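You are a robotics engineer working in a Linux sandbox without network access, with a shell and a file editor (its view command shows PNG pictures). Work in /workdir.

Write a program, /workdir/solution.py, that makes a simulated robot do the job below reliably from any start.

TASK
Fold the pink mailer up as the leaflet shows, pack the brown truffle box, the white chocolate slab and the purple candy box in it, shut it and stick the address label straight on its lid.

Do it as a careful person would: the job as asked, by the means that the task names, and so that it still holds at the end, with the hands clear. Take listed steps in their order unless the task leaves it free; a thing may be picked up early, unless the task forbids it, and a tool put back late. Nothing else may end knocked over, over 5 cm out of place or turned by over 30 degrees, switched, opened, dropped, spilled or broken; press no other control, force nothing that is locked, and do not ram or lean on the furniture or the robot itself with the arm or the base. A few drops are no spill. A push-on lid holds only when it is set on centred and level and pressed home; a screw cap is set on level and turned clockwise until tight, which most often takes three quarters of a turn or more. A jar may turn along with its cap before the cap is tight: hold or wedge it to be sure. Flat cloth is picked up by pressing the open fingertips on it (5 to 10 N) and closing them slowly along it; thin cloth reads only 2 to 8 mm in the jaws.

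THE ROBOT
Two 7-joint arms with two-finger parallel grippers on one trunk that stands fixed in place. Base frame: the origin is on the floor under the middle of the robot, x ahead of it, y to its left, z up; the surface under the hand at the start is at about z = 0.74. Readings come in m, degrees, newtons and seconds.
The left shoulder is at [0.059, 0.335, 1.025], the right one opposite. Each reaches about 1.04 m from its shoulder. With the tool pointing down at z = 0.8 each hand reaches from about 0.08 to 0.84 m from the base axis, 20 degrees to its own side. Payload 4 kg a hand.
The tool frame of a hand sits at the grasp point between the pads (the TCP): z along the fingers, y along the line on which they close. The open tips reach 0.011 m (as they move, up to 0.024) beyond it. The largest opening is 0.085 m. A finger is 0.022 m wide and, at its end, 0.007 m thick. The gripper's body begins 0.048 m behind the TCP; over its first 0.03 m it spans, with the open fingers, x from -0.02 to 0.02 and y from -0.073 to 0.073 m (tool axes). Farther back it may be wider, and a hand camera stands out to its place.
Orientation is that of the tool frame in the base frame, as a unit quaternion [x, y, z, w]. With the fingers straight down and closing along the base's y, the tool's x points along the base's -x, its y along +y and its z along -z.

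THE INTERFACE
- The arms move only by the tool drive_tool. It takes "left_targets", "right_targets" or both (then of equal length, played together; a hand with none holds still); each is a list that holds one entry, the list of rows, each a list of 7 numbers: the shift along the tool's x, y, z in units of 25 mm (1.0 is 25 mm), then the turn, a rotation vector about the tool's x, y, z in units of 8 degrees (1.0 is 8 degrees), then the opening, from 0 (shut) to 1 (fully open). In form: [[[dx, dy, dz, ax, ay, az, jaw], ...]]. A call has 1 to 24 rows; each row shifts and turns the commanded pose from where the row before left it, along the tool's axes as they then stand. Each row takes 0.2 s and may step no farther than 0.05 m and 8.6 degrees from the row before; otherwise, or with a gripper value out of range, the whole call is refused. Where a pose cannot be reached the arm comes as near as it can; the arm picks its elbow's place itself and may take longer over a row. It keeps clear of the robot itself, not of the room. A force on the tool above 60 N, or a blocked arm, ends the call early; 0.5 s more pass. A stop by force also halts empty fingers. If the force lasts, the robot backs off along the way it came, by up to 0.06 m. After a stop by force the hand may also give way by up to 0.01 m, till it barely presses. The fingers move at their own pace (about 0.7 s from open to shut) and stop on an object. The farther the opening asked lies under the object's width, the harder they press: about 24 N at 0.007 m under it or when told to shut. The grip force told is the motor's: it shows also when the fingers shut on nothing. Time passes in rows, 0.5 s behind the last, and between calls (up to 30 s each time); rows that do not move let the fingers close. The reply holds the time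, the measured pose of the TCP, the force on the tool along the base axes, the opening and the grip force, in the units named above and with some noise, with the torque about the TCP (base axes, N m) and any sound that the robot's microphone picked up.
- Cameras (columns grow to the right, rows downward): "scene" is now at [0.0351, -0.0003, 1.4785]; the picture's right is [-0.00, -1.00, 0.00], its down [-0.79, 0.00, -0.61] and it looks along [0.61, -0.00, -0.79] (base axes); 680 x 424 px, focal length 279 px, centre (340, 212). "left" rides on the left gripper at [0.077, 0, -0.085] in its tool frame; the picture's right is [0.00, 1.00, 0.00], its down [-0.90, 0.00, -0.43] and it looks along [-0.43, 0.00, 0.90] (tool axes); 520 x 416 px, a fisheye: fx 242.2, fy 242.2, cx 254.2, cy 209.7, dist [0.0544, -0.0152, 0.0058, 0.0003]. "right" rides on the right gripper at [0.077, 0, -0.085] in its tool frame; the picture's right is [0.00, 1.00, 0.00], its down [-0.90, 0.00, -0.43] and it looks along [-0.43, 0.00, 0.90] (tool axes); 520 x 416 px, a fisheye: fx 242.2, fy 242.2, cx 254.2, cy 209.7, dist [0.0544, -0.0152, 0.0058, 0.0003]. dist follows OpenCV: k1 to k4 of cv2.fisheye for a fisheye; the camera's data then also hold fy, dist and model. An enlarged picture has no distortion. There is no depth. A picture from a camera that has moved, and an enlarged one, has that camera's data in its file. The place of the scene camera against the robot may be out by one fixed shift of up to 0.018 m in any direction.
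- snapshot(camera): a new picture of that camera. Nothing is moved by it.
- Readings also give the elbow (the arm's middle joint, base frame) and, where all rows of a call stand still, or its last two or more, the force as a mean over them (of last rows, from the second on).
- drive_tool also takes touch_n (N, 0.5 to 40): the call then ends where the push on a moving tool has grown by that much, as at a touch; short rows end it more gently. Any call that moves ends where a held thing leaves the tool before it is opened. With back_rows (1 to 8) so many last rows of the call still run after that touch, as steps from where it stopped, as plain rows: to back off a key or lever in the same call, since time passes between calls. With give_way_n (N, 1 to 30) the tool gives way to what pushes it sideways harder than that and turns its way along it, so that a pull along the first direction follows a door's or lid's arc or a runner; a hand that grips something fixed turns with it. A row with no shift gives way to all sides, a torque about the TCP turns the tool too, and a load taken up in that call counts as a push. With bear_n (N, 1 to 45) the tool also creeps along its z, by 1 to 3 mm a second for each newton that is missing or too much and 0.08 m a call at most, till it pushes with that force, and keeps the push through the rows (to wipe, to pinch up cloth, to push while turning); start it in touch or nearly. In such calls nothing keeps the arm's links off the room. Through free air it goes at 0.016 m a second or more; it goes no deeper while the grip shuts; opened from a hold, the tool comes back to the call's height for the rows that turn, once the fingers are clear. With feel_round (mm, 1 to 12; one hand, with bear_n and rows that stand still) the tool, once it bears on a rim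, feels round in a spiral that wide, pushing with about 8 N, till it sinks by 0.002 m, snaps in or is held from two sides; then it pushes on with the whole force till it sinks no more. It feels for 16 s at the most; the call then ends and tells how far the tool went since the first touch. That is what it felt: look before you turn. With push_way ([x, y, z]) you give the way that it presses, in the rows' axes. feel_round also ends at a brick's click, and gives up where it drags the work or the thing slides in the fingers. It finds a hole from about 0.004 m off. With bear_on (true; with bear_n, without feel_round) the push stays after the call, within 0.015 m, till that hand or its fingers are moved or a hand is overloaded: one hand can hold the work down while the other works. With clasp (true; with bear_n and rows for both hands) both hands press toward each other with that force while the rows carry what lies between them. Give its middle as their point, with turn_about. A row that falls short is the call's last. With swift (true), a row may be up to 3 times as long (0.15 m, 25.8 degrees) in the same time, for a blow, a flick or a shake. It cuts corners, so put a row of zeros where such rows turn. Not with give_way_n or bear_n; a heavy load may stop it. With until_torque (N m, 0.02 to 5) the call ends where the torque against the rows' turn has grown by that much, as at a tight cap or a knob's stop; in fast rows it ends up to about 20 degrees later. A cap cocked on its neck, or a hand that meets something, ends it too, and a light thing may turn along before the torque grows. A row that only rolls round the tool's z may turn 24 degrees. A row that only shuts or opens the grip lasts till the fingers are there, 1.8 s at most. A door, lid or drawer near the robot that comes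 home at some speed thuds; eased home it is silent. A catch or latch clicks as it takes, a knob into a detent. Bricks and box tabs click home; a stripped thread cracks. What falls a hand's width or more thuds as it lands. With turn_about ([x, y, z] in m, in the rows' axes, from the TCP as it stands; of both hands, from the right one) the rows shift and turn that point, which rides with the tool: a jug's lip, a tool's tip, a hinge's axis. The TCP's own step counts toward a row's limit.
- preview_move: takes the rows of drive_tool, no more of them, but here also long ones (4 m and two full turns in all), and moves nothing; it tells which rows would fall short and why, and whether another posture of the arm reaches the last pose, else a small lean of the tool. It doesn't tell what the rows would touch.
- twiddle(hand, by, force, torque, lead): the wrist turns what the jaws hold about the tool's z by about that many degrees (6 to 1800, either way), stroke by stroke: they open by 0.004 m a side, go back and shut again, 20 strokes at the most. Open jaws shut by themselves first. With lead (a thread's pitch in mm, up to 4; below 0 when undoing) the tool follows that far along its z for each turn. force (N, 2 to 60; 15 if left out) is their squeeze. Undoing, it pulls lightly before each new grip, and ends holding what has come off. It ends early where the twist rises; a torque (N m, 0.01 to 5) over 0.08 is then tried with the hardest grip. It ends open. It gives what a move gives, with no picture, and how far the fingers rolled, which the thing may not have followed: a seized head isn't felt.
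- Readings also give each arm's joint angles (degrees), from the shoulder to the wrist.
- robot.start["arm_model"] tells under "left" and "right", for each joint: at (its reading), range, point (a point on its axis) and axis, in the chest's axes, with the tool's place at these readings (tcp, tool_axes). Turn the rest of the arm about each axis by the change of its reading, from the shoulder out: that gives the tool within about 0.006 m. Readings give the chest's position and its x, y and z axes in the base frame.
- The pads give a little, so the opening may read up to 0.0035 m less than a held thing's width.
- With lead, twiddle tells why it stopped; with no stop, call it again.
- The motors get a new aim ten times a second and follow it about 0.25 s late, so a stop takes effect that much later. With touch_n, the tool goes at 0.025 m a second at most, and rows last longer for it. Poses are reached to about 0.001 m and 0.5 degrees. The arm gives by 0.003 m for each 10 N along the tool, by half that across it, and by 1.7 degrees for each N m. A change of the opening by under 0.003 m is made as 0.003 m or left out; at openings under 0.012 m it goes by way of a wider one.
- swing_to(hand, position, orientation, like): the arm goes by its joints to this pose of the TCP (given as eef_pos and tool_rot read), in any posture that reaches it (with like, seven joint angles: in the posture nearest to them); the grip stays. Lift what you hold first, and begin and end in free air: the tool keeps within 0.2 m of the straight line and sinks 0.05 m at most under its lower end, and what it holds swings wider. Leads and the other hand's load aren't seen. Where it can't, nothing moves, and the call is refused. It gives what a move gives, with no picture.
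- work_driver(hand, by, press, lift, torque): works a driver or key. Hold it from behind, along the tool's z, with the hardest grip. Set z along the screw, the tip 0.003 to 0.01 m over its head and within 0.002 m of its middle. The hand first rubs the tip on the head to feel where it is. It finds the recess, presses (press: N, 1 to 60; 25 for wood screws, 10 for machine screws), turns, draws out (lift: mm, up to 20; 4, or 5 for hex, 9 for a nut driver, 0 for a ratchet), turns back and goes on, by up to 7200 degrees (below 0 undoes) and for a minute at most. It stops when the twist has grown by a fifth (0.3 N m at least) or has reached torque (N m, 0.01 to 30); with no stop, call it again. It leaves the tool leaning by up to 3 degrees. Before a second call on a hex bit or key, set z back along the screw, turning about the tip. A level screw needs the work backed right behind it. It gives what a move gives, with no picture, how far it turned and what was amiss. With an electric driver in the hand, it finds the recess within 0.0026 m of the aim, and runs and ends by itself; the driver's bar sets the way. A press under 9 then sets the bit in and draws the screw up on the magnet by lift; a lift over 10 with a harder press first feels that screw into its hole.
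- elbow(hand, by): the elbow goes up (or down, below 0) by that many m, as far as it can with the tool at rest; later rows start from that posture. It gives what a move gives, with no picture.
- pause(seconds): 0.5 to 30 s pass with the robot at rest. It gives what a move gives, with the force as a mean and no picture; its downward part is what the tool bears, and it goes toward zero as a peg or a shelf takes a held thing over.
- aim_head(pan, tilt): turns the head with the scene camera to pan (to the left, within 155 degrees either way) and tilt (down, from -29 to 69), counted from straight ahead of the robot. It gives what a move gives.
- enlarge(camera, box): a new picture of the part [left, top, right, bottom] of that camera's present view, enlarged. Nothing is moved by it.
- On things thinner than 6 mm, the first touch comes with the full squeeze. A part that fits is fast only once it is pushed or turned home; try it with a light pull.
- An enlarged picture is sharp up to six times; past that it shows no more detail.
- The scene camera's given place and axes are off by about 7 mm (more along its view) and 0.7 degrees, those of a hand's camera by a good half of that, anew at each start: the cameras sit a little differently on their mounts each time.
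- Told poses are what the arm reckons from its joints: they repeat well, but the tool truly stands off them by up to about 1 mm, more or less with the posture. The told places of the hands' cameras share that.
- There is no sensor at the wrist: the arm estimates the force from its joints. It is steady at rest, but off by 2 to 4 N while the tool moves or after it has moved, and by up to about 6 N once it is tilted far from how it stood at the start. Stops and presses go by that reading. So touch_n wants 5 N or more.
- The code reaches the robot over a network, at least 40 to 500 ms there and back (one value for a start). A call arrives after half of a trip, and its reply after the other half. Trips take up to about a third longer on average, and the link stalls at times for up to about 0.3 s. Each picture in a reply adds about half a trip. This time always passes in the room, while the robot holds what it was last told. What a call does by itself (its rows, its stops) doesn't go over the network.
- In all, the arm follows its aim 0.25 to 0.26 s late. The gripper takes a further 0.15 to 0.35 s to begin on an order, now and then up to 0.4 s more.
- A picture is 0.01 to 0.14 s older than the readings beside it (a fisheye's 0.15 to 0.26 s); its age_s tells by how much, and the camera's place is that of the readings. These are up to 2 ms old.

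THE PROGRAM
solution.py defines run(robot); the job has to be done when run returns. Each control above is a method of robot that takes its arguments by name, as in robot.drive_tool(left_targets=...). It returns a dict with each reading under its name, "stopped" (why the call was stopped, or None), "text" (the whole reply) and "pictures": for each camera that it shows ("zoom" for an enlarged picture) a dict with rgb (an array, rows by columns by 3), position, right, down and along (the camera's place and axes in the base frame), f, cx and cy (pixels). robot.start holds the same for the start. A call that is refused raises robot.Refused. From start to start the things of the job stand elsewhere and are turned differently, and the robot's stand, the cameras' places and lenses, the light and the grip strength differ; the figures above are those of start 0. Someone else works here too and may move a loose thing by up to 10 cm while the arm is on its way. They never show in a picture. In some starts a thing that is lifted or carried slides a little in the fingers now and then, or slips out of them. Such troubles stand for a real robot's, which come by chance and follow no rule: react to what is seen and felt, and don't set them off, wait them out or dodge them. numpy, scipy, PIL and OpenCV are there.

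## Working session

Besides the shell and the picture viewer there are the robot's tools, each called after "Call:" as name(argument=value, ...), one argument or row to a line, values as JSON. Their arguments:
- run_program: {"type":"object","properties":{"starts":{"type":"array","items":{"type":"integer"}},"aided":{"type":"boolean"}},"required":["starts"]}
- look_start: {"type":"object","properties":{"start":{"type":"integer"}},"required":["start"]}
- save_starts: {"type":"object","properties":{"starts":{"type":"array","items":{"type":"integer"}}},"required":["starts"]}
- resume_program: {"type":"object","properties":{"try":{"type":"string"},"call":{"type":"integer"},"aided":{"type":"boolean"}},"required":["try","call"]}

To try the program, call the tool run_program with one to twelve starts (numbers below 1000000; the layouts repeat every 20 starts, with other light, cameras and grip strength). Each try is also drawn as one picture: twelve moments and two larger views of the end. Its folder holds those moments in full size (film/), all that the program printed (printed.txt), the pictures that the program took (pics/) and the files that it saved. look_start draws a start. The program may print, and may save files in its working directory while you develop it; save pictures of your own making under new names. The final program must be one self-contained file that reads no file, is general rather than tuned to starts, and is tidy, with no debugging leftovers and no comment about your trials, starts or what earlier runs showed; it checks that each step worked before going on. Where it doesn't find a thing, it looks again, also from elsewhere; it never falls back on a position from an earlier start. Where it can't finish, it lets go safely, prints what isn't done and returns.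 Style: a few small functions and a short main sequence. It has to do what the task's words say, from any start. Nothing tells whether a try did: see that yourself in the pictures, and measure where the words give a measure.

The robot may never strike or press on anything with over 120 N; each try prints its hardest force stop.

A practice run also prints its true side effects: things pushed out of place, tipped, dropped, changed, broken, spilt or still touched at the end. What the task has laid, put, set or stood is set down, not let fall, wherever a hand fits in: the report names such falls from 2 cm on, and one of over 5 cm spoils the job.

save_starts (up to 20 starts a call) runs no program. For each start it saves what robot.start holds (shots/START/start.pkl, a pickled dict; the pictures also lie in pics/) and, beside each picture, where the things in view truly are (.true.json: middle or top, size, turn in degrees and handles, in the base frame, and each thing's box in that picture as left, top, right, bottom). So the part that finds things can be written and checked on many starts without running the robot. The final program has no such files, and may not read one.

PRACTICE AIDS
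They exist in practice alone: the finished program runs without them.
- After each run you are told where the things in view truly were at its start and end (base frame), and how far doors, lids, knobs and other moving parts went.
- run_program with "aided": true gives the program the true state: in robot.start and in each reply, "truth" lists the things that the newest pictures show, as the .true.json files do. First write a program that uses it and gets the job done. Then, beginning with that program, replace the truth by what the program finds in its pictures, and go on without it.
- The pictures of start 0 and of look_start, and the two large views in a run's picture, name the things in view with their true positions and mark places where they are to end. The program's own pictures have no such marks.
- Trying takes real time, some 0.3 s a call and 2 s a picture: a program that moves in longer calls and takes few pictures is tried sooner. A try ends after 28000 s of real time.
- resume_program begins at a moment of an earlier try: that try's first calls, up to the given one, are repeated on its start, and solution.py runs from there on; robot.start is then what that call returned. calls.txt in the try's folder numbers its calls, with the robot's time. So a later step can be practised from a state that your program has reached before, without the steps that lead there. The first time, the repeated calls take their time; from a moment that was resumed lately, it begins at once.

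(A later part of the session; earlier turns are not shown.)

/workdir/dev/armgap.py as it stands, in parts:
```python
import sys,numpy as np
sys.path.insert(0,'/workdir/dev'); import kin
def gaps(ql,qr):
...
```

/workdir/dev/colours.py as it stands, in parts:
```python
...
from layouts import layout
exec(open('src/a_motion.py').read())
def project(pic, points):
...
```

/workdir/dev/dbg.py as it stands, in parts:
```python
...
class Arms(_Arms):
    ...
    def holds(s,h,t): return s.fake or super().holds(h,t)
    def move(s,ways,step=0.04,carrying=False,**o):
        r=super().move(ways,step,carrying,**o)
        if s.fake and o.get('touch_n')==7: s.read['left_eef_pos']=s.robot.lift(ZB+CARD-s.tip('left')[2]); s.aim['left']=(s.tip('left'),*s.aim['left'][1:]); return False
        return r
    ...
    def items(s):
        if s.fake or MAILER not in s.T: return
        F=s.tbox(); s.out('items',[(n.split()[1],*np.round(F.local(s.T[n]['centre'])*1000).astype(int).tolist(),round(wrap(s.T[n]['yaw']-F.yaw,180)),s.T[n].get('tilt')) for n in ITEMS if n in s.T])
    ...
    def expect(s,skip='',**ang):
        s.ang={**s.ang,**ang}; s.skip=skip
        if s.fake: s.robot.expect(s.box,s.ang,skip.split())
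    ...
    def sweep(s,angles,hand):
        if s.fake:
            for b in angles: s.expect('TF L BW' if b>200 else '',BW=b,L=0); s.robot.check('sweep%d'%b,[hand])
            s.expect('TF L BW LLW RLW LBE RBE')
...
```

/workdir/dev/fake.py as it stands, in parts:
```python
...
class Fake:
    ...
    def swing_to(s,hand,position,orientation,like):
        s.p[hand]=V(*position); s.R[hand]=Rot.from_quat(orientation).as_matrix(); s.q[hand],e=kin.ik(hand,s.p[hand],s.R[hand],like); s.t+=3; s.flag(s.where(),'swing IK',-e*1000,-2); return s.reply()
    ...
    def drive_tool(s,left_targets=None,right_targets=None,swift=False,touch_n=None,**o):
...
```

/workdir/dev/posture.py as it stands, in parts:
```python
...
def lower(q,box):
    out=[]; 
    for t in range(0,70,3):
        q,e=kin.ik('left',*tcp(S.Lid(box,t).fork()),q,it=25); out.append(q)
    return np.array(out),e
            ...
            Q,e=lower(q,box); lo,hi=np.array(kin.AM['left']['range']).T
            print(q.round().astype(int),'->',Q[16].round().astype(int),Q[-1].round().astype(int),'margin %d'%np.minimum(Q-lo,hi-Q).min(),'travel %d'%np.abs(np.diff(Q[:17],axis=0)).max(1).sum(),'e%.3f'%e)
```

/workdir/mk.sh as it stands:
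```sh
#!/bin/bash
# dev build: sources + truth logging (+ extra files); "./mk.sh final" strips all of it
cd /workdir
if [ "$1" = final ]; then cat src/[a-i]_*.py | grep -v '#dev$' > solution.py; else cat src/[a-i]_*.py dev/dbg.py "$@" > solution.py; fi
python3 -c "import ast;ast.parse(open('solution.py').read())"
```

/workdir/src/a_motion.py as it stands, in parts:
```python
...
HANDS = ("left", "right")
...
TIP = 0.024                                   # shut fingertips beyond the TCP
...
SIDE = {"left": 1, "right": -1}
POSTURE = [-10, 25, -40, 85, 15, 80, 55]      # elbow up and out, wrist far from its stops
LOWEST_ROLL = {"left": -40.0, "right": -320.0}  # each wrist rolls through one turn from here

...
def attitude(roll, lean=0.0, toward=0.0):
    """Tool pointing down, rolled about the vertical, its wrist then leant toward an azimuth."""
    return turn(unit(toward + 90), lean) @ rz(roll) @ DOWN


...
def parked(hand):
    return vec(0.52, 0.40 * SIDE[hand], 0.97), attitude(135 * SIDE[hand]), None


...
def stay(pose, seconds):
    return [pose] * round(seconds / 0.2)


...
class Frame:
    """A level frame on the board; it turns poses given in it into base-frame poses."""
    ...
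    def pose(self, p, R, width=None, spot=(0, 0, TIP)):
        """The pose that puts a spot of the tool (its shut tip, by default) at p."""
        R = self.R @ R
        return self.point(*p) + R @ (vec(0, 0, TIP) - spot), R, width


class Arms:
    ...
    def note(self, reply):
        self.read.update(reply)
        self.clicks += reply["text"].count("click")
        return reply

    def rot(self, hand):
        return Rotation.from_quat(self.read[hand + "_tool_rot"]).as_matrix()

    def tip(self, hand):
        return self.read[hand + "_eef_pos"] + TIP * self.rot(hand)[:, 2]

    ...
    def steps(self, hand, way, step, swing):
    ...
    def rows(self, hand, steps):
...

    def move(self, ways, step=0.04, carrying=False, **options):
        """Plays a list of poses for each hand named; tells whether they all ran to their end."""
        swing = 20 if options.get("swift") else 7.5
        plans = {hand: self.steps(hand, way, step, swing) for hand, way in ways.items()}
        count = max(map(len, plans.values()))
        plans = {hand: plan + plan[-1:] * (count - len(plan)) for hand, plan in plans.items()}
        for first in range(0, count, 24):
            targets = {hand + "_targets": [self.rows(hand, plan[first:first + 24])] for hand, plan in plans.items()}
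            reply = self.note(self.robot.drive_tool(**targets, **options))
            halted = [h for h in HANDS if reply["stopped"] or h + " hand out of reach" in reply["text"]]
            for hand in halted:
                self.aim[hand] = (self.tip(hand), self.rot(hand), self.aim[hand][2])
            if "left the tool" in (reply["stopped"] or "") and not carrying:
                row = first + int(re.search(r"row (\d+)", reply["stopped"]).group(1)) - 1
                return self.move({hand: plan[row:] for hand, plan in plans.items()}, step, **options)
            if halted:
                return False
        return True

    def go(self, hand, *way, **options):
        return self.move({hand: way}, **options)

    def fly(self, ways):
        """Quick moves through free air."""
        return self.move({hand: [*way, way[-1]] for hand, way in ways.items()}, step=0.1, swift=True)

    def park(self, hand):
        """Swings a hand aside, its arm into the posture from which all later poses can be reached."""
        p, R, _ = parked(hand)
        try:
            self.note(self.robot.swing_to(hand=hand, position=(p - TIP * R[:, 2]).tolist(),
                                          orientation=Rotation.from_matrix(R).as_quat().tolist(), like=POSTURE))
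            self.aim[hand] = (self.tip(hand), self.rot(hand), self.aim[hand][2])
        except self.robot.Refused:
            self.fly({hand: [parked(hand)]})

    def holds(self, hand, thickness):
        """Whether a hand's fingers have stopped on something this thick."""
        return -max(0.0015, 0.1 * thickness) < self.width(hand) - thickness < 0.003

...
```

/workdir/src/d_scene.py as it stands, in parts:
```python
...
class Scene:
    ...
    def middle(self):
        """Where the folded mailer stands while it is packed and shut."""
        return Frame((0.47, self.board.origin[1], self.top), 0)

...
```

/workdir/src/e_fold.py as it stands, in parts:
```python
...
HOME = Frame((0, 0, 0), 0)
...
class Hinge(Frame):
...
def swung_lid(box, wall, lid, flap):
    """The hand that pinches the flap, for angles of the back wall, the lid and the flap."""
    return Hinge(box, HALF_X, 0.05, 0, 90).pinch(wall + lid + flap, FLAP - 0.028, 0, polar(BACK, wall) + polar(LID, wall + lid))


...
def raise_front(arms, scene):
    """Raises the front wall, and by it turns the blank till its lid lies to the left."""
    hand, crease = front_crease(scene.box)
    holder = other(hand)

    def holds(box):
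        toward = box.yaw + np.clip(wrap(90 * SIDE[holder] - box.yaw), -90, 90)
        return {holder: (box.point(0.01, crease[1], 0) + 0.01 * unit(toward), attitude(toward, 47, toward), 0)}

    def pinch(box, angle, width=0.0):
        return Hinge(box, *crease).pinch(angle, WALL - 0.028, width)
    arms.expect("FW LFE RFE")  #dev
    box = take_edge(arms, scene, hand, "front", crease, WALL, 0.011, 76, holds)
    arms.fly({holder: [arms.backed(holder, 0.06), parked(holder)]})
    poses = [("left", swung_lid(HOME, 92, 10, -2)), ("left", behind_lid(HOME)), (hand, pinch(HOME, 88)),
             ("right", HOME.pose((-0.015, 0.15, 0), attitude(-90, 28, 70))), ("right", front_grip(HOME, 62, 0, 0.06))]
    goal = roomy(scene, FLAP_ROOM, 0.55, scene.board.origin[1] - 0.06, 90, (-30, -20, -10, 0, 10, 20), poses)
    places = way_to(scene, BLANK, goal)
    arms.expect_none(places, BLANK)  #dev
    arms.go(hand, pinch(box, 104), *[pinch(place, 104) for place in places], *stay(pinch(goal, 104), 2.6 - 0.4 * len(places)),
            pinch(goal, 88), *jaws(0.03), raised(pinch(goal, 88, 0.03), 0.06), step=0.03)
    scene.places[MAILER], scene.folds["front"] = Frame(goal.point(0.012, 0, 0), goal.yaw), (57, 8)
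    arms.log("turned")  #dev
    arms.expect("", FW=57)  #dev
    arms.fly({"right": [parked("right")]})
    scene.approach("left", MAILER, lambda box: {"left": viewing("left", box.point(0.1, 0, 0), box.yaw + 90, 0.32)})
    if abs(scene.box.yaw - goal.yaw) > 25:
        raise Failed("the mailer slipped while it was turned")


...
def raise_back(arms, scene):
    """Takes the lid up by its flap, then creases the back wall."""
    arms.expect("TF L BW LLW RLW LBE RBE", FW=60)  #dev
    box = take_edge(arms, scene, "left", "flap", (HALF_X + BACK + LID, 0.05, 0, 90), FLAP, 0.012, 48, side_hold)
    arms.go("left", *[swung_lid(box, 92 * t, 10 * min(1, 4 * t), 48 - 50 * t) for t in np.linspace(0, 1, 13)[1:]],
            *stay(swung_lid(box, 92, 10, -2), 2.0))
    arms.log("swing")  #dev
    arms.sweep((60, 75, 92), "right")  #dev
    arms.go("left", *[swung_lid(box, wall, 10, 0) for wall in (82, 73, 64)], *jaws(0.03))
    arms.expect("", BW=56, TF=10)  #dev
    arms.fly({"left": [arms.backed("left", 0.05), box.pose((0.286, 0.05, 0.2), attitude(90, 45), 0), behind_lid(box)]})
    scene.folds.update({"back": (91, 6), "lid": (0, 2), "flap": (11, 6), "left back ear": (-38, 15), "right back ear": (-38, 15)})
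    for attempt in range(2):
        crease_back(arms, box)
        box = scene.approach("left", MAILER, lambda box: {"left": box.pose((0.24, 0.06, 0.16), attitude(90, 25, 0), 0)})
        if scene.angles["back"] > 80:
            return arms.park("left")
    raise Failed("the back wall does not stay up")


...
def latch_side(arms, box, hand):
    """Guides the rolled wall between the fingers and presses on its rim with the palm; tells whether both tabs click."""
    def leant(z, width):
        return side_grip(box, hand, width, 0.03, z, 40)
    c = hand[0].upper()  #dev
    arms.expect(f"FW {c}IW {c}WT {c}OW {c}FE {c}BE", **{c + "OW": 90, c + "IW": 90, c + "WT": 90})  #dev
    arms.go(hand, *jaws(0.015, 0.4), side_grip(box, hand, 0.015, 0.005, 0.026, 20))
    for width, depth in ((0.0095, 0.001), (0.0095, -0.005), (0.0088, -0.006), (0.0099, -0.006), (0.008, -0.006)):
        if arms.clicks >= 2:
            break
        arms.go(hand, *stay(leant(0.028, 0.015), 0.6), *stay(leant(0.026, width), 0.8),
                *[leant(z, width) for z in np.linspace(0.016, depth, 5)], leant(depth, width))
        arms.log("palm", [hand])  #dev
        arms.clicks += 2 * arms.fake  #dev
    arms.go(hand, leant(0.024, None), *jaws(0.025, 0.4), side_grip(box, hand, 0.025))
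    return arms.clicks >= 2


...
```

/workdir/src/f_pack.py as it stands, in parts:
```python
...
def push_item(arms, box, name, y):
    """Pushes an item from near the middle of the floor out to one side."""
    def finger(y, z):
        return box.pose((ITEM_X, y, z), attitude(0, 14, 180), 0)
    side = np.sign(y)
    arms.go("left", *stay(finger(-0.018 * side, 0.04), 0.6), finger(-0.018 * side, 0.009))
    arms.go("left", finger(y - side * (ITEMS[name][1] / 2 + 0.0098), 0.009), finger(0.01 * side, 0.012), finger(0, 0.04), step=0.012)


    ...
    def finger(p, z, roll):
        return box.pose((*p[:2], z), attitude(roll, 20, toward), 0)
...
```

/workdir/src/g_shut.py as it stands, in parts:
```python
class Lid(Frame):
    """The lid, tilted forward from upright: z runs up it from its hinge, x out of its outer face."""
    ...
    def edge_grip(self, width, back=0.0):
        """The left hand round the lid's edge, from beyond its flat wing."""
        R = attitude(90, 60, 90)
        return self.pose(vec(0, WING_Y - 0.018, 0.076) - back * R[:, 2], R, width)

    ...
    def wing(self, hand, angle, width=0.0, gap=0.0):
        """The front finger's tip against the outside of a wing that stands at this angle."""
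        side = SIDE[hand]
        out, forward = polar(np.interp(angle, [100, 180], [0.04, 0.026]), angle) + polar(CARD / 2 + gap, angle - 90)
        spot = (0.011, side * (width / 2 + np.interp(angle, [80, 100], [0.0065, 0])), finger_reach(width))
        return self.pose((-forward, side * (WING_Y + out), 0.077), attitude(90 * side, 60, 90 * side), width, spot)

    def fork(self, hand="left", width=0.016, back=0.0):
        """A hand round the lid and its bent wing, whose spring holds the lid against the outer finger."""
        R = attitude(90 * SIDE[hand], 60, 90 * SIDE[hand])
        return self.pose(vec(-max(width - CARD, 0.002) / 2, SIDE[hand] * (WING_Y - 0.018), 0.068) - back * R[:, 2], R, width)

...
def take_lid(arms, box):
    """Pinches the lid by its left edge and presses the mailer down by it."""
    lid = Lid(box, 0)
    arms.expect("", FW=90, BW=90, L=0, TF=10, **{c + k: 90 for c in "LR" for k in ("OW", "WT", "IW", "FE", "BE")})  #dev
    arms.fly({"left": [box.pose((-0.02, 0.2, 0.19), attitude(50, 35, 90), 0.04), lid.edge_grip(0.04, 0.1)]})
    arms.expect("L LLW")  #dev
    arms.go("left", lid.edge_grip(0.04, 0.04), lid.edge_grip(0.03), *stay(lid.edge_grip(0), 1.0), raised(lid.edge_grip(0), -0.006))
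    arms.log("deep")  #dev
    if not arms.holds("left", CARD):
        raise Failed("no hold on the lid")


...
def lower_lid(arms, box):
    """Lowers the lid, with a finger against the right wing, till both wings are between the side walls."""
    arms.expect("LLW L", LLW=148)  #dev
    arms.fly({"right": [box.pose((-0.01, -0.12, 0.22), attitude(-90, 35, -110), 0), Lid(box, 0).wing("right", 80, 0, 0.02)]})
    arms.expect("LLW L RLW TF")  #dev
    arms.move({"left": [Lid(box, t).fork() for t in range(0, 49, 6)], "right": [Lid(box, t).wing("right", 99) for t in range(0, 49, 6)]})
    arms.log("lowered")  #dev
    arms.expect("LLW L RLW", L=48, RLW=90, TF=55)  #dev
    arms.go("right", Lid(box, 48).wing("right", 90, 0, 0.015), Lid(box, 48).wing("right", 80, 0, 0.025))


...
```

```bash
cd /workdir; python3 - <<'E'
import re
def sub(f,a,b,n=1):
    s=open(f).read(); assert s.count(a)>=1,(f,a); open(f,'w').write(s.replace(a,b) if n==0 else s.replace(a,b,n))
f='src/a_motion.py'; s=open(f).read()
i=s.index('    def move(self'); j=s.index('    def go(self')
s=s[:i]+'''    def move(self, ways, step=0.04, carrying=False, patience=8, **options):
        """Plays a list of poses for each hand named; tells whether they all ran to their end."""
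        swing = 20 if options.get("swift") else 7.5
        plans = {hand: self.steps(hand, way, step, swing) for hand, way in ways.items()}
        count = max(map(len, plans.values()))
        plans = {hand: plan + plan[-1:] * (count - len(plan)) for hand, plan in plans.items()}
        for first in range(0, count, 24):
            targets = {hand + "_targets": [self.rows(hand, plan[first:first + 24])] for hand, plan in plans.items()}
            reply = self.note(self.robot.drive_tool(**targets, **options))
            stop, short = reply["stopped"], [hand for hand in HANDS if hand + " hand out of reach" in reply["text"]]
            if not (stop or short):
                continue
            row = first + int(re.search(r"row (\\d+)", f"{stop} {reply['text']} row 1").group(1)) - 1
            self.aim.update({hand: plan[row] for hand, plan in plans.items()})
            # a stop also takes the push off a hand that holds the work down, so that hand is aimed anew
            rest = {hand: plans[hand][row + (not stop):] if hand in plans else [self.aim[hand]] for hand in HANDS}
            for hand in HANDS if stop else short:
                self.aim[hand] = (self.tip(hand), self.rot(hand), self.aim[hand][2])
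            harmless = not stop or "left the tool" in stop and not carrying
            return bool(harmless and patience and all(rest.values())) and self.move(rest, step, carrying, patience - 1, **options)
        return True

'''+s[j:]
i=s.index('    def park(self'); j=s.index('    def holds(self')
s=s[:i]+'''    def swing(self, hand, pose, posture):
        """Takes a hand to a pose in free air, and its arm into a posture from which the next poses can be reached."""
        p, R, _ = pose
        try:
            self.note(self.robot.swing_to(hand=hand, position=(p - TIP * R[:, 2]).tolist(),
                                          orientation=Rotation.from_matrix(R).as_quat().tolist(), like=posture))
            self.aim[hand] = (self.tip(hand), self.rot(hand), self.aim[hand][2])
        except self.robot.Refused:
            self.fly({hand: [pose]})

    def park(self, hand):
        self.swing(hand, parked(hand), ELBOW_UP)

'''+s[j:]
s=s.replace('''POSTURE = [-10, 25, -40, 85, 15, 80, 55]      # elbow up and out, wrist far from its stops
''','''ELBOW_UP = [-10, 25, -40, 85, 15, 80, 55]     # postures: joint angles from the shoulder to the wrist
ELBOW_OUT = [-42, 65, -66, 90, -5, 50, 90]
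''')
open(f,'w').write(s)
f='src/e_fold.py'
sub(f,'swung_lid(HOME, 92, 10, -2)','swung_lid(HOME, 85, 6, -1)')
sub(f,'''swung_lid(box, 92 * t, 10 * min(1, 4 * t), 48 - 50 * t) for t in np.linspace(0, 1, 13)[1:]],
            *stay(swung_lid(box, 92, 10, -2), 2.0))''','''swung_lid(box, 85 * t, 6 * min(1, 4 * t), 48 - 49 * t) for t in np.linspace(0, 1, 12)[1:]],
            *stay(swung_lid(box, 85, 6, -1), 2.4))''')
sub(f,'arms.sweep((60, 75, 92), "right")','arms.sweep((60, 75, 85), "right")')
sub(f,'[swung_lid(box, wall, 10, 0) for wall in (82, 73, 64)]','[swung_lid(box, wall, 8, 0) for wall in (77, 69, 62)]')
sub(f,'''        if arms.clicks >= 2:
            break
        arms.go(hand, *stay(leant''','''        arms.go(hand, *stay(leant''')
sub(f,'''        arms.clicks += 2 * arms.fake  #dev
''','''        arms.clicks += 2 * arms.fake  #dev
        if arms.clicks >= 2:
            break
''')
f='src/f_pack.py'
sub(f,'''    arms.go("left", *stay(finger(-0.018 * side, 0.04), 0.6), finger(-0.018 * side, 0.009))
''','''    arms.go("left", *stay(finger(-0.018 * side, 0.04), 1.6), finger(-0.018 * side, 0.009))
''')
f='src/g_shut.py'
sub(f,'''    arms.fly({"left": [box.pose((-0.02, 0.2, 0.19), attitude(50, 35, 90), 0.04), lid.edge_grip(0.04, 0.1)]})
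    arms.expect("L LLW")  #dev
    arms.go("left", lid.edge_grip(0.04, 0.04),''','''    arms.fly({"left": [box.pose((-0.02, 0.2, 0.19), attitude(50, 35, 90), 0.04), lid.edge_grip(0.04, 0.18)]})
    arms.swing("left", lid.edge_grip(0.04, 0.18), ELBOW_OUT)
    arms.expect("L LLW")  #dev
    arms.go("left", lid.edge_grip(0.04, 0.04),''')
sub(f,'''    arms.move({"left": [Lid(box, t).fork() for t in range(0, 49, 6)], "right": [Lid(box, t).wing("right", 99) for t in range(0, 49, 6)]})
''','''    tilts = (0, 0, *range(0, 49, 6))
    arms.move({"left": [*[Lid(box, t).fork(width=0) for t in tilts], Lid(box, 48).fork()], "right": [Lid(box, t).wing("right", 99) for t in tilts]})
''')
sub(f,'''"""Lowers the lid, with a finger against the right wing, till both wings are between the side walls."""''','''"""Lowers the lid till both wings are between the side walls; the firm grip is brief, as it deepens the wing's crease."""''')
E
grep -n POSTURE src/* dev/*.py | head; sed -i 's/def move(s,ways,step=0.04,carrying=False,\*\*o):/def move(s,ways,step=0.04,carrying=False,patience=8,**o):/; s/r=super().move(ways,step,carrying,\*\*o)/r=super().move(ways,step,carrying,patience,**o)/' dev/dbg.py; ./mk.sh
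cat > /tmp/p2.py <<'E'
import sys; sys.path.insert(0,'/workdir/dev'); from posture import *
for x in (.47,.50):
  for y in (-.12,-.07,-.02,.03):
    box=S.Frame((x,y,.748),0); lid=S.Lid(box,0)
    q0,e=kin.ik('left',*tcp(lid.edge_grip(.04,.18)),S.ELBOW_OUT,null=False); q=q0
    for b in np.linspace(.18,0,8): q,e=kin.ik('left',*tcp(lid.edge_grip(.04,b)),q,it=25)
    Q,e=lower(q,box); lo,hi=np.array(kin.AM['left']['range']).T
    print(x,y,q0.round().astype(int),q.round().astype(int),'->',Q[16].round().astype(int),Q[-1].round().astype(int),'margin %d'%np.minimum(Q-lo,hi-Q).min(),'travel %d'%np.abs(np.diff(Q[:17],axis=0)).max(1).sum(),'e%.3f'%e)
E
python3 /tmp/p2.py
```

```text
0.47 -0.12 [-45  59 -71  97  -8  45  89] [-23  67 -65  99  -7  22  88] -> [-22  77 -59 131  18 -40 116] [-18  89 -49 134  35 -61 134] margin 10 travel 60 e0.000
0.47 -0.07 [-50  60 -71  95  -7  51  91] [-30  67 -65 100  -6  26  90] -> [-32  79 -61 134  20 -33 120] [-30  92 -51 136  38 -51 139] margin 8 travel 57 e0.000
0.47 -0.02 [-55  61 -71  92  -6  57  93] [-36  68 -66 101  -5  31  92] -> [-43  81 -63 134  22 -24 123] [-43  95 -53 137  41 -39 142] margin 7 travel 53 e0.000
0.47 0.03 [-58  62 -70  88  -4  64  95] [-42  68 -66 100  -4  37  94] -> [-54  83 -65 133  23 -13 127] [-57  98 -57 136  42 -24 144] margin 8 travel 48 e0.000
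0.5 -0.12 [-42  60 -69  91  -7  48  88] [-22  68 -64  93  -6  27  87] -> [-23  78 -61 126  19 -33 115] [-20  88 -52 129  35 -54 132] margin 15 travel 58 e0.000
0.5 -0.07 [-47  61 -69  89  -6  54  90] [-28  69 -64  94  -5  30  89] -> [-33  80 -63 128  21 -27 119] [-32  92 -54 131  38 -45 136] margin 13 travel 55 e0.000
0.5 -0.02 [-51  62 -69  86  -5  60  92] [-34  69 -65  95  -4  35  92] -> [-43  82 -65 129  22 -18 123] [-44  95 -57 132  40 -33 140] margin 12 travel 52 e0.000
0.5 0.03 [-54  63 -69  82  -4  67  94] [-40  69 -65  94  -3  40  94] -> [-53  84 -67 128  22  -9 126] [-56  98 -60 131  41 -19 143] margin 13 travel 47 e0.000
```

```bash
cd /workdir; python3 - <<'E'
f='src/a_motion.py'; s=open(f).read()
a=s[s.index('            row = first + int('):s.index('            self.aim.update(')]
s=s.replace(a,'''            told = re.search(r"row (\\d+)", stop or reply["text"])
            row = min(first + (int(told.group(1)) if told else 24), count) - 1
''')
open(f,'w').write(s)
E
./mk.sh; python3 dev/fake.py all > /tmp/f47.txt 2>&1; sed -i 's/return Frame((0.47, self.board/return Frame((0.5, self.board/' src/d_scene.py; ./mk.sh; python3 dev/fake.py all > /tmp/f50.txt 2>&1; cut -c1-150 /tmp/f47.txt; echo; diff <(cut -c1-150 /tmp/f47.txt) <(cut -c1-150 /tmp/f50.txt) | grep '^>'
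```

```text
time [431, 441, 439, 430, 437, 441, 442, 439, 437, 439, 440, 434, 444, 436, 434, 437, 432, 433, 435, 426]
take_edge:722/lift_edge:697 | left low 1 [0, 2, 4, 5, 6, 7, 8, 9, 10, 12, 13, 15, 16, 17, 18]
fold_side:999/fold_ears:908 | left link-LLW 2 ALL
pack:1264/drag_item:1163 | left link-LWT 2 ALL
pack:1264/drag_item:1163 | left link-LIW 1 ALL
shut:1421/tuck_flap:1390 | left knuckle-LOW 2 ALL
shut:1421/tuck_flap:1390 | left knuckle-LWT -2 ALL
shut:1421/tuck_flap:1390 | left knuckle-LFE 0 ALL
shut:1421/tuck_flap:1390 | left link-LOW -2 ALL
shut:1421/tuck_flap:1390 | left tip-LIW 0 ALL
shut:1422/press_lid:1399 | left knuckle-LFE 2 ALL
shut:1422/press_lid:1399 | left knuckle-LOW -2 ALL
shut:1422/press_lid:1399 | left knuckle-LWT -1 ALL
shut:1422/press_lid:1399 | left tip-LIW 1 ALL
shut:1422/press_lid:1399 | left tip-LOW 2 ALL
shut:1422/press_lid:1399 | left tip-LWT 1 ALL
shut:1422/press_lid:1399 | left j4 margin 3 [0, 2, 14]
fetch_label:1465/take_label:1445 | right tip-label feeder 7 ALL
stick_label:1492 | right tip-RLW 1 ALL
stick_label:1492 | right tip-RWT 2 ALL
stick_label:1492 | right tip-RIW 2 ALL
stick_label:1492 | right tip-ROW 2 ALL
take_edge:722/lift_edge:697 | right low 1 [1, 19, 3, 11, 14]
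take_edge:722/lift_edge:697 | right link-BW 1 [1, 19]
pack_item:1227/take_item:1095 | left j7 margin 0 [19, 2]
shut:1419/fork_lid:1365 | right j2 7 [19, 11, 14, 3]
take_edge:723/scoop:709 | left link-brown truffle box 3 [19, 4]
take_edge:723/scoop:709 | left link-white chocolate slab 5 [9, 6]
shut:1420/lower_lid:1372 | right j2 7 [14]
fold_side:1005/roll_side:953 | left link-white chocolate slab 10 [16]
take_edge:722/lift_edge:697 | left link-BW 1 [17]
pack_item:1227/take_item:1101 | left tip-purple candy box 3 [18]

> time [430, 441, 438, 429, 437, 441, 441, 439, 437, 438, 439, 433, 443, 436, 434, 436, 430, 433, 435, 425]
> shut:1421/tuck_flap:1390 | left knuckle-LOW -2 ALL
```

Call:
run_program(
  starts=[83,86,91,88,82,85,87,89,94,95],
  aided=true,
)

```text
start 83: the program ran to its end; ended at 511 s after 208 calls; force stops 0; side effects: none; picture: runs/060_start83/film.png
truly, at the start (base frame, m): pink mailer middle [0.415, -0.12, 0.749], turned -90.0 degrees; brown truffle box middle [0.339, 0.172, 0.757], turned 94.0 degrees; pink mailer inside top [0.419, -0.12, 0.751], turned -90.0 degrees; white chocolate slab middle [0.629, 0.175, 0.756], turned 21.0 degrees; purple candy box middle [0.425, 0.246, 0.757], turned 91.0 degrees; address label middle [0.463, -0.44, 0.824], turned -90.0 degrees; pink mailer right back ear middle [0.502, -0.235, 0.749], turned to 0.0 degrees (shut 90.0, open 0.0); pink mailer right wall top middle [0.415, -0.28, 0.749], turned to -0.0 degrees (shut 90.0, open 0.0); pink mailer right outer wall middle [0.415, -0.245, 0.749], turned to 0.0 degrees (shut 90.0, open 0.0); pink mailer right inner wall middle [0.415, -0.314, 0.749], turned to -0.0 degrees (shut 90.0, open 0.0); pink mailer right lid wing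 middle [0.59, -0.225, 0.749], turned to 0.0 degrees (shut 90.0, open 0.0); label feeder middle [0.521, -0.44, 0.785], turned -90.0 degrees; pink mailer left inner wall middle [0.415, 0.074, 0.749], turned to -0.0 degrees (shut 90.0, open 0.0); pink mailer left back ear middle [0.502, -0.005, 0.749], turned to 0.0 degrees (shut 90.0, open 0.0); pink mailer back wall middle [0.503, -0.12, 0.749], turned to -0.0 degrees (shut 90.0, open 0.0); pink mailer right front ear middle [0.328, -0.235, 0.749], turned to -0.0 degrees (shut 90.0, open 0.0)
truly, at the end (base frame, m): pink mailer inside top [0.522, -0.127, 0.751], turned -84.0 degrees; address label middle [0.53, -0.147, 0.812], turned -83.0 degrees; label feeder middle [0.522, -0.44, 0.785], turned -90.0 degrees; pink mailer right wall top middle [0.528, -0.217, 0.812], turned to 92.1 degrees (shut 90.0, open 0.0); pink mailer right outer wall middle [0.528, -0.22, 0.781], turned to 89.6 degrees (shut 90.0, open 0.0); pink mailer right lid wing middle [0.528, -0.209, 0.787], turned to 89.7 degrees (shut 90.0, open 0.0); pink mailer right inner wall middle [0.527, -0.213, 0.781], turned to 87.3 degrees (shut 90.0, open 0.0); red checked napkin middle [0.693, 0.413, 0.76], its own corners [[0.588, 0.437, 0.741], [0.643, 0.362, 0.741], [0.654, 0.334, 0.741], [0.804, 0.483, 0.741]], 26% lying open; pink mailer lid middle [0.519, -0.127, 0.81], turned to 91.5 degrees (shut 90.0, open 0.0); pink mailer front wall middle [0.462, -0.134, 0.781], turned to 89.4 degrees (shut 90.0, open 0.0); pink mailer tuck flap middle [0.465, -0.133, 0.78], turned to 88.1 degrees (shut 90.0, open 0.0); pink mailer back wall middle [0.574, -0.121, 0.781], turned to 90.9 degrees (shut 90.0, open 0.0); parcel board middle [0.511, -0.12,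 0.744], turned -90.0 degrees; pink t-shirt middle [0.666, -0.679, 0.772], its own corners (two of the hem, then the upper outer ends) [[0.671, -0.758, 0.741], [0.662, -0.686, 0.741], [0.764, -0.629, 0.741], [0.589, -0.733, 0.741]], the middle of its top edge [0.688, -0.595, 0.745], 20% lying open; pink mailer left wall top middle [0.508, -0.038, 0.813], turned to 89.9 degrees (shut 90.0, open 0.0); pink mailer left lid wing middle [0.511, -0.049, 0.787], turned to 97.0 degrees (shut 90.0, open 0.0)
truly, parts that move: pink mailer right back ear turns from 90 (shut) to 0 (open) degrees: 0 at the start, -39.4 to 169.5 on the way, 89.5 at the end; pink mailer right wall top turns from 90 (shut) to 0 (open) degrees: -0 at the start, -0 to 98.6 on the way, 92.1 at the end; pink mailer right outer wall turns from 90 (shut) to 0 (open) degrees: 0 at the start, -0.1 to 89.9 on the way, 89.6 at the end; pink mailer right inner wall turns from 90 (shut) to 0 (open) degrees: -0 at the start, -0 to 108.6 on the way, 87.3 at the end; pink mailer right lid wing turns from 90 (shut) to 0 (open) degrees: 0 at the start, 0 to 172 on the way, 89.7 at the end; pink mailer left inner wall turns from 90 (shut) to 0 (open) degrees: -0 at the start, -0 to 109.2 on the way, 89.4 at the end; pink mailer left back ear turns from 90 (shut) to 0 (open) degrees: 0 at the start, -77.8 to 166.1 on the way, 89.5 at the end; pink mailer back wall turns from 90 (shut) to 0 (open) degrees: -0 at the start, -0 to 162.5 on the way, 90.9 at the end

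start 86: the program ran to its end; ended at 512 s after 210 calls; force stops 0; side effects: none; picture: runs/060_start86/film.png
truly, at the start (base frame, m): pink mailer middle [0.415, -0.02, 0.749], turned -90.0 degrees; brown truffle box middle [0.648, 0.333, 0.757], turned 59.0 degrees; pink mailer inside top [0.419, -0.02, 0.751], turned -90.0 degrees; white chocolate slab middle [0.507, 0.316, 0.756], turned 74.0 degrees; purple candy box middle [0.401, 0.367, 0.757], turned -123.0 degrees; address label middle [0.463, -0.34, 0.824], turned -90.0 degrees; pink mailer right back ear middle [0.502, -0.135, 0.749], turned to 0.0 degrees (shut 90.0, open 0.0); pink mailer right lid wing middle [0.59, -0.125, 0.749], turned to 0.0 degrees (shut 90.0, open 0.0); pink mailer right outer wall middle [0.415, -0.145, 0.749], turned to 0.0 degrees (shut 90.0, open 0.0); pink mailer right wall top middle [0.415, -0.18, 0.749], turned to -0.0 degrees (shut 90.0, open 0.0); pink mailer right inner wall middle [0.415, -0.214, 0.749], turned to -0.0 degrees (shut 90.0, open 0.0); label feeder middle [0.521, -0.34, 0.785], turned -90.0 degrees; pink mailer back wall middle [0.503, -0.02, 0.749], turned to -0.0 degrees (shut 90.0, open 0.0); parcel board middle [0.51, -0.02, 0.744], turned -90.0 degrees; pink mailer lid middle [0.589, -0.02, 0.749], turned to 0.0 degrees (shut 90.0, open 0.0); pink mailer right front ear middle [0.328, -0.135, 0.749], turned to -0.0 degrees (shut 90.0, open 0.0)
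truly, at the end (base frame, m): pink mailer inside top [0.509, -0.02, 0.751], turned -88.0 degrees; address label middle [0.51, -0.038, 0.812], turned -87.0 degrees; label feeder middle [0.522, -0.34, 0.785], turned -90.0 degrees; red checked napkin middle [0.693, 0.513, 0.76], its own corners [[0.588, 0.537, 0.741], [0.643, 0.462, 0.741], [0.654, 0.434, 0.741], [0.804, 0.583, 0.741]], 26% lying open; pink t-shirt middle [0.666, -0.579, 0.772], its own corners (two of the hem, then the upper outer ends) [[0.671, -0.658, 0.741], [0.662, -0.586, 0.741], [0.764, -0.529, 0.741], [0.589, -0.633, 0.741]], the middle of its top edge [0.688, -0.495, 0.745], 20% lying open; pink mailer right wall top middle [0.508, -0.11, 0.812], turned to 92.0 degrees (shut 90.0, open 0.0); pink mailer right outer wall middle [0.508, -0.114, 0.781], turned to 89.6 degrees (shut 90.0, open 0.0); pink mailer right inner wall middle [0.508, -0.107, 0.781], turned to 87.3 degrees (shut 90.0, open 0.0); pink mailer right lid wing middle [0.509, -0.102, 0.787], turned to 91.0 degrees (shut 90.0, open 0.0); pink mailer left wall top middle [0.502, 0.07, 0.812], turned to 92.5 degrees (shut 90.0, open 0.0); pink mailer left outer wall middle [0.502, 0.073, 0.781], turned to 89.6 degrees (shut 90.0, open 0.0); pink mailer left inner wall middle [0.502, 0.066, 0.781], turned to 86.9 degrees (shut 90.0, open 0.0); pink mailer lid middle [0.506, -0.02, 0.81], turned to 91.5 degrees (shut 90.0, open 0.0)
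truly, parts that move: pink mailer right back ear turns from 90 (shut) to 0 (open) degrees: 0 at the start, -39.1 to 171.7 on the way, 89.5 at the end; pink mailer right lid wing turns from 90 (shut) to 0 (open) degrees: 0 at the start, 0 to 172 on the way, 91 at the end; pink mailer right outer wall turns from 90 (shut) to 0 (open) degrees: 0 at the start, 0 to 90.4 on the way, 89.6 at the end; pink mailer right wall top turns from 90 (shut) to 0 (open) degrees: -0 at the start, -0 to 99.1 on the way, 92 at the end; pink mailer right inner wall turns from 90 (shut) to 0 (open) degrees: -0 at the start, -0 to 109.3 on the way, 87.3 at the end; pink mailer back wall turns from 90 (shut) to 0 (open) degrees: -0 at the start, -0 to 162.5 on the way, 90.9 at the end; pink mailer lid turns from 90 (shut) to 0 (open) degrees: 0 at the start, -1 to 91.5 on the way, 91.5 at the end; pink mailer right front ear turns from 90 (shut) to 0 (open) degrees: -0 at the start, -0 to 156.8 on the way, 89.5 at the end

start 91: the program ran to its end; ended at 511 s after 214 calls; force stops 0; side effects: none; picture: runs/060_start91/film.png
truly, at the start (base frame, m): pink mailer middle [0.426, -0.143, 0.749], turned -50.0 degrees; brown truffle box middle [0.445, 0.264, 0.757], turned 51.0 degrees; pink mailer inside top [0.429, -0.14, 0.751], turned -50.0 degrees; white chocolate slab middle [0.294, 0.257, 0.756], turned -83.0 degrees; purple candy box middle [0.598, 0.162, 0.757], turned 147.0 degrees; address label middle [0.413, -0.44, 0.824], turned -90.0 degrees; pink mailer right outer wall middle [0.506, -0.239, 0.749], turned to 0.0 degrees (shut 90.0, open 0.0); pink mailer right wall top middle [0.528, -0.266, 0.749], turned to -0.0 degrees (shut 90.0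, open 0.0); pink mailer right back ear middle [0.566, -0.176, 0.749], turned to 0.0 degrees (shut 90.0, open 0.0); pink mailer right inner wall middle [0.55, -0.292, 0.749], turned to -0.0 degrees (shut 90.0, open 0.0); pink mailer right front ear middle [0.433, -0.287, 0.749], turned to -0.0 degrees (shut 90.0, open 0.0); parcel board middle [0.46, -0.12, 0.744], turned -90.0 degrees; pink mailer back wall middle [0.494, -0.086, 0.749], turned to -0.0 degrees (shut 90.0, open 0.0); pink mailer front wall middle [0.359, -0.199, 0.749], turned to 0.0 degrees (shut 90.0, open 0.0); pink mailer right lid wing middle [0.628, -0.112, 0.749], turned to 0.0 degrees (shut 90.0, open 0.0); pink mailer lid middle [0.56, -0.031, 0.749], turned to 0.0 degrees (shut 90.0, open 0.0)
truly, at the end (base frame, m): pink mailer inside top [0.51, -0.126, 0.751], turned -89.0 degrees; address label middle [0.512, -0.147, 0.812], turned -88.0 degrees; label feeder middle [0.472, -0.44, 0.785], turned -90.0 degrees; pink mailer right wall top middle [0.507, -0.216, 0.812], turned to 91.2 degrees (shut 90.0, open 0.0); red checked napkin middle [0.643, 0.413, 0.76], its own corners [[0.538, 0.437, 0.741], [0.593, 0.362, 0.741], [0.604, 0.334, 0.741], [0.754, 0.483, 0.741]], 26% lying open; pink mailer right outer wall middle [0.508, -0.219, 0.781], turned to 89.6 degrees (shut 90.0, open 0.0); pink mailer right lid wing middle [0.508, -0.207, 0.787], turned to 91.0 degrees (shut 90.0, open 0.0); pink mailer right inner wall middle [0.507, -0.212, 0.781], turned to 88.2 degrees (shut 90.0, open 0.0); pink mailer lid middle [0.506, -0.126, 0.81], turned to 91.5 degrees (shut 90.0, open 0.0); pink mailer back wall middle [0.562, -0.124, 0.781], turned to 90.9 degrees (shut 90.0, open 0.0);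 pink mailer front wall middle [0.449, -0.127, 0.781], turned to 89.3 degrees (shut 90.0, open 0.0); pink mailer tuck flap middle [0.452, -0.127, 0.78], turned to 88.1 degrees (shut 90.0, open 0.0); pink t-shirt middle [0.616, -0.679, 0.772], its own corners (two of the hem, then the upper outer ends) [[0.621, -0.758, 0.741], [0.612, -0.686, 0.741], [0.714, -0.629, 0.741], [0.539, -0.734, 0.741]], the middle of its top edge [0.638, -0.595, 0.745], 20% lying open; parcel board middle [0.461, -0.12, 0.744], turned -90.0 degrees; pink mailer left wall top middle [0.504, -0.035, 0.813], turned to 89.4 degrees (shut 90.0, open 0.0); pink mailer left lid wing middle [0.505, -0.046, 0.787], turned to 95.6 degrees (shut 90.0, open 0.0)
truly, parts that move: pink mailer right outer wall turns from 90 (shut) to 0 (open) degrees: 0 at the start, -0.1 to 90.4 on the way, 89.6 at the end; pink mailer right wall top turns from 90 (shut) to 0 (open) degrees: -0 at the start, -0 to 98.8 on the way, 91.2 at the end; pink mailer right back ear turns from 90 (shut) to 0 (open) degrees: 0 at the start, -39.5 to 171 on the way, 89.5 at the end; pink mailer right inner wall turns from 90 (shut) to 0 (open) degrees: -0 at the start, -0 to 109.1 on the way, 88.2 at the end; pink mailer right front ear turns from 90 (shut) to 0 (open) degrees: -0 at the start, -0 to 158.5 on the way, 89.5 at the end; pink mailer back wall turns from 90 (shut) to 0 (open) degrees: -0 at the start, -0 to 162.5 on the way, 90.9 at the end; pink mailer front wall turns from 90 (shut) to 0 (open) degrees: 0 at the start, 0 to 89.5 on the way, 89.3 at the end; pink mailer right lid wing turns from 90 (shut) to 0 (open) degrees: 0 at the start, 0 to 172 on the way, 91 at the end

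start 88: the program ran to its end; ended at 489 s after 213 calls; force stops 0; side effects: none; picture: runs/060_start88/film.png
truly, at the start (base frame, m): pink mailer middle [0.481, 0.013, 0.749], turned -71.0 degrees; brown truffle box middle [0.469, 0.418, 0.757], turned -83.0 degrees; pink mailer inside top [0.485, 0.014, 0.751], turned -71.0 degrees; white chocolate slab middle [0.54, 0.345, 0.756], turned -94.0 degrees; purple candy box middle [0.646, 0.378, 0.757], turned -51.0 degrees; address label middle [0.513, -0.29, 0.824], turned -90.0 degrees; pink mailer front wall middle [0.398, -0.015, 0.749], turned to 0.0 degrees (shut 90.0, open 0.0); pink mailer right front ear middle [0.435, -0.124, 0.749], turned to -0.0 degrees (shut 90.0, open 0.0); pink mailer left front ear middle [0.362, 0.095, 0.749], turned to -0.0 degrees (shut 90.0, open 0.0); pink mailer right outer wall middle [0.521, -0.106, 0.749], turned to 0.0 degrees (shut 90.0, open 0.0); pink mailer left outer wall middle [0.441, 0.132, 0.749], turned to 0.0 degrees (shut 90.0, open 0.0); pink mailer left inner wall middle [0.419, 0.197, 0.749], turned to -0.0 degrees (shut 90.0, open 0.0); pink mailer right wall top middle [0.532, -0.139, 0.749], turned to -0.0 degrees (shut 90.0, open 0.0); pink mailer left wall top middle [0.43, 0.165, 0.749], turned to -0.0 degrees (shut 90.0, open 0.0); pink mailer back wall middle [0.565, 0.041, 0.749], turned to -0.0 degrees (shut 90.0, open 0.0); parcel board middle [0.56, 0.03, 0.744], turned -90.0 degrees
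truly, at the end (base frame, m): pink mailer inside top [0.511, 0.011, 0.751], turned -88.0 degrees; address label middle [0.512, -0.007, 0.812], turned -86.0 degrees; label feeder middle [0.571, -0.29, 0.785], turned -90.0 degrees; pink t-shirt middle [0.716, -0.529, 0.772], its own corners (two of the hem, then the upper outer ends) [[0.72, -0.608, 0.741], [0.712, -0.536, 0.741], [0.814, -0.48, 0.741], [0.639, -0.584, 0.741]], the middle of its top edge [0.738, -0.445, 0.745], 20% lying open; pink mailer left wall top middle [0.503, 0.101, 0.812], turned to 91.3 degrees (shut 90.0, open 0.0); pink mailer left outer wall middle [0.503, 0.104, 0.781], turned to 89.6 degrees (shut 90.0, open 0.0); pink mailer right wall top middle [0.51, -0.079, 0.812], turned to 90.5 degrees (shut 90.0, open 0.0); red checked napkin middle [0.743, 0.563, 0.76], its own corners [[0.638, 0.586, 0.741], [0.693, 0.512, 0.741], [0.704, 0.483, 0.741], [0.855, 0.633, 0.741]], 26% lying open; pink mailer left inner wall middle [0.504, 0.097, 0.781], turned to 88.1 degrees (shut 90.0, open 0.0); pink mailer right outer wall middle [0.51, -0.083, 0.781], turned to 89.6 degrees (shut 90.0, open 0.0); pink mailer right inner wall middle [0.51, -0.075, 0.781], turned to 88.8 degrees (shut 90.0, open 0.0); pink mailer right lid wing middle [0.511, -0.071, 0.787], turned to 91.0 degrees (shut 90.0, open 0.0); pink mailer lid middle [0.507, 0.011, 0.81], turned to 91.5 degrees (shut 90.0, open 0.0)
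truly, parts that move: pink mailer front wall turns from 90 (shut) to 0 (open) degrees: 0 at the start, 0 to 89.9 on the way, 89.4 at the end; pink mailer right front ear turns from 90 (shut) to 0 (open) degrees: -0 at the start, -0 to 158.6 on the way, 89.5 at the end; pink mailer left front ear turns from 90 (shut) to 0 (open) degrees: -0 at the start, -0 to 160.7 on the way, 89.5 at the end; pink mailer right outer wall turns from 90 (shut) to 0 (open) degrees: 0 at the start, -0.1 to 90.4 on the way, 89.6 at the end; pink mailer left outer wall turns from 90 (shut) to 0 (open) degrees: 0 at the start, -5.8 to 90.4 on the way, 89.6 at the end; pink mailer left inner wall turns from 90 (shut) to 0 (open) degrees: -0 at the start, -0 to 109.1 on the way, 88.1 at the end; pink mailer right wall top turns from 90 (shut) to 0 (open) degrees: -0 at the start, -0 to 99 on the way, 90.5 at the end; pink mailer left wall top turns from 90 (shut) to 0 (open) degrees: -0 at the start, -0.7 to 98.5 on the way, 91.3 at the end

start 82: the program ran to its end; ended at 476 s after 209 calls; force stops 0; side effects: none; picture: runs/060_start82/film.png
truly, at the start (base frame, m): pink mailer middle [0.515, -0.07, 0.749], turned -90.0 degrees; brown truffle box middle [0.588, 0.251, 0.757], turned 85.0 degrees; pink mailer inside top [0.519, -0.07, 0.751], turned -90.0 degrees; white chocolate slab middle [0.424, 0.239, 0.756], turned -162.0 degrees; purple candy box middle [0.726, 0.225, 0.757], turned -26.0 degrees; address label middle [0.563, -0.39, 0.824], turned -90.0 degrees; pink mailer right wall top middle [0.515, -0.23, 0.749], turned to -0.0 degrees (shut 90.0, open 0.0); pink mailer right inner wall middle [0.515, -0.264, 0.749], turned to -0.0 degrees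 (shut 90.0, open 0.0); pink mailer right outer wall middle [0.515, -0.195, 0.749], turned to 0.0 degrees (shut 90.0, open 0.0); pink mailer right front ear middle [0.428, -0.185, 0.749], turned to -0.0 degrees (shut 90.0, open 0.0); pink mailer right back ear middle [0.602, -0.185, 0.749], turned to 0.0 degrees (shut 90.0, open 0.0); label feeder middle [0.621, -0.39, 0.785], turned -90.0 degrees; pink mailer front wall middle [0.427, -0.07, 0.749], turned to 0.0 degrees (shut 90.0, open 0.0); pink mailer back wall middle [0.603, -0.07, 0.749], turned to -0.0 degrees (shut 90.0, open 0.0); pink mailer right lid wing middle [0.69, -0.175, 0.749], turned to 0.0 degrees (shut 90.0, open 0.0); parcel board middle [0.61, -0.07, 0.744], turned -90.0 degrees
truly, at the end (base frame, m): pink mailer inside top [0.511, -0.076, 0.751], turned -88.0 degrees; address label middle [0.513, -0.096, 0.812], turned -86.0 degrees; label feeder middle [0.622, -0.39, 0.785], turned -90.0 degrees; pink mailer right wall top middle [0.51, -0.166, 0.812], turned to 90.8 degrees (shut 90.0, open 0.0); pink mailer right outer wall middle [0.51, -0.169, 0.781], turned to 89.6 degrees (shut 90.0, open 0.0); pink mailer right lid wing middle [0.511, -0.157, 0.787], turned to 91.8 degrees (shut 90.0, open 0.0); pink mailer right inner wall middle [0.51, -0.162, 0.781], turned to 88.5 degrees (shut 90.0, open 0.0); red checked napkin middle [0.793, 0.463, 0.76], its own corners [[0.688, 0.487, 0.741], [0.743, 0.412, 0.741], [0.754, 0.384, 0.741], [0.904, 0.533, 0.741]], 26% lying open; pink mailer lid middle [0.507, -0.076, 0.81], turned to 91.5 degrees (shut 90.0, open 0.0); pink mailer back wall middle [0.563, -0.074, 0.781], turned to 90.9 degrees (shut 90.0, open 0.0); pink mailer front wall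 middle [0.45, -0.078, 0.781], turned to 89.4 degrees (shut 90.0, open 0.0); pink mailer tuck flap middle [0.453, -0.077, 0.78], turned to 88.1 degrees (shut 90.0, open 0.0); pink t-shirt middle [0.766, -0.629, 0.772], its own corners (two of the hem, then the upper outer ends) [[0.771, -0.708, 0.741], [0.762, -0.636, 0.741], [0.864, -0.579, 0.741], [0.689, -0.683, 0.741]], the middle of its top edge [0.788, -0.545, 0.745], 20% lying open; pink mailer left wall top middle [0.504, 0.015, 0.812], turned to 90.7 degrees (shut 90.0, open 0.0); parcel board middle [0.611, -0.07, 0.744], turned -90.0 degrees
truly, parts that move: pink mailer right wall top turns from 90 (shut) to 0 (open) degrees: -0 at the start, -0 to 98.5 on the way, 90.8 at the end; pink mailer right inner wall turns from 90 (shut) to 0 (open) degrees: -0 at the start, -0 to 109.4 on the way, 88.5 at the end; pink mailer right outer wall turns from 90 (shut) to 0 (open) degrees: 0 at the start, -0.1 to 90.4 on the way, 89.6 at the end; pink mailer right front ear turns from 90 (shut) to 0 (open) degrees: -0 at the start, -0 to 157.3 on the way, 89.5 at the end; pink mailer right back ear turns from 90 (shut) to 0 (open) degrees: 0 at the start, -38.3 to 171.1 on the way, 89.5 at the end; pink mailer front wall turns from 90 (shut) to 0 (open) degrees: 0 at the start, 0 to 90.2 on the way, 89.4 at the end; pink mailer back wall turns from 90 (shut) to 0 (open) degrees: -0 at the start, -0.1 to 162.3 on the way, 90.9 at the end; pink mailer right lid wing turns from 90 (shut) to 0 (open) degrees: 0 at the start, 0 to 172 on the way, 91.8 at the end

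start 85: the program ran to its end; ended at 485 s after 217 calls; force stops 0; side effects: none; picture: runs/060_start85/film.png
truly, at the start (base frame, m): pink mailer middle [0.444, -0.004, 0.749], turned -55.0 degrees; brown truffle box middle [0.341, 0.3, 0.757], turned 160.0 degrees; pink mailer inside top [0.447, -0.002, 0.751], turned -55.0 degrees; white chocolate slab middle [0.49, 0.341, 0.756], turned 120.0 degrees; purple candy box middle [0.613, 0.343, 0.757], turned 141.0 degrees; address label middle [0.463, -0.34, 0.824], turned -90.0 degrees; pink mailer right outer wall middle [0.516, -0.106, 0.749], turned to 0.0 degrees (shut 90.0, open 0.0); parcel board middle [0.51, -0.02, 0.744], turned -90.0 degrees; pink mailer front wall middle [0.372, -0.055, 0.749], turned to 0.0 degrees (shut 90.0, open 0.0); pink mailer right front ear middle [0.44, -0.148, 0.749], turned to -0.0 degrees (shut 90.0, open 0.0); pink mailer right wall top middle [0.536, -0.134, 0.749], turned to -0.0 degrees (shut 90.0, open 0.0); pink mailer back wall middle [0.516, 0.047, 0.749], turned to -0.0 degrees (shut 90.0, open 0.0); pink mailer right back ear middle [0.581, -0.048, 0.749], turned to 0.0 degrees (shut 90.0, open 0.0); pink mailer right inner wall middle [0.556, -0.162, 0.749], turned to -0.0 degrees (shut 90.0, open 0.0); pink mailer left outer wall middle [0.372, 0.098, 0.749], turned to 0.0 degrees (shut 90.0, open 0.0); pink mailer left front ear middle [0.307, 0.04, 0.749], turned to -0.0 degrees (shut 90.0, open 0.0)
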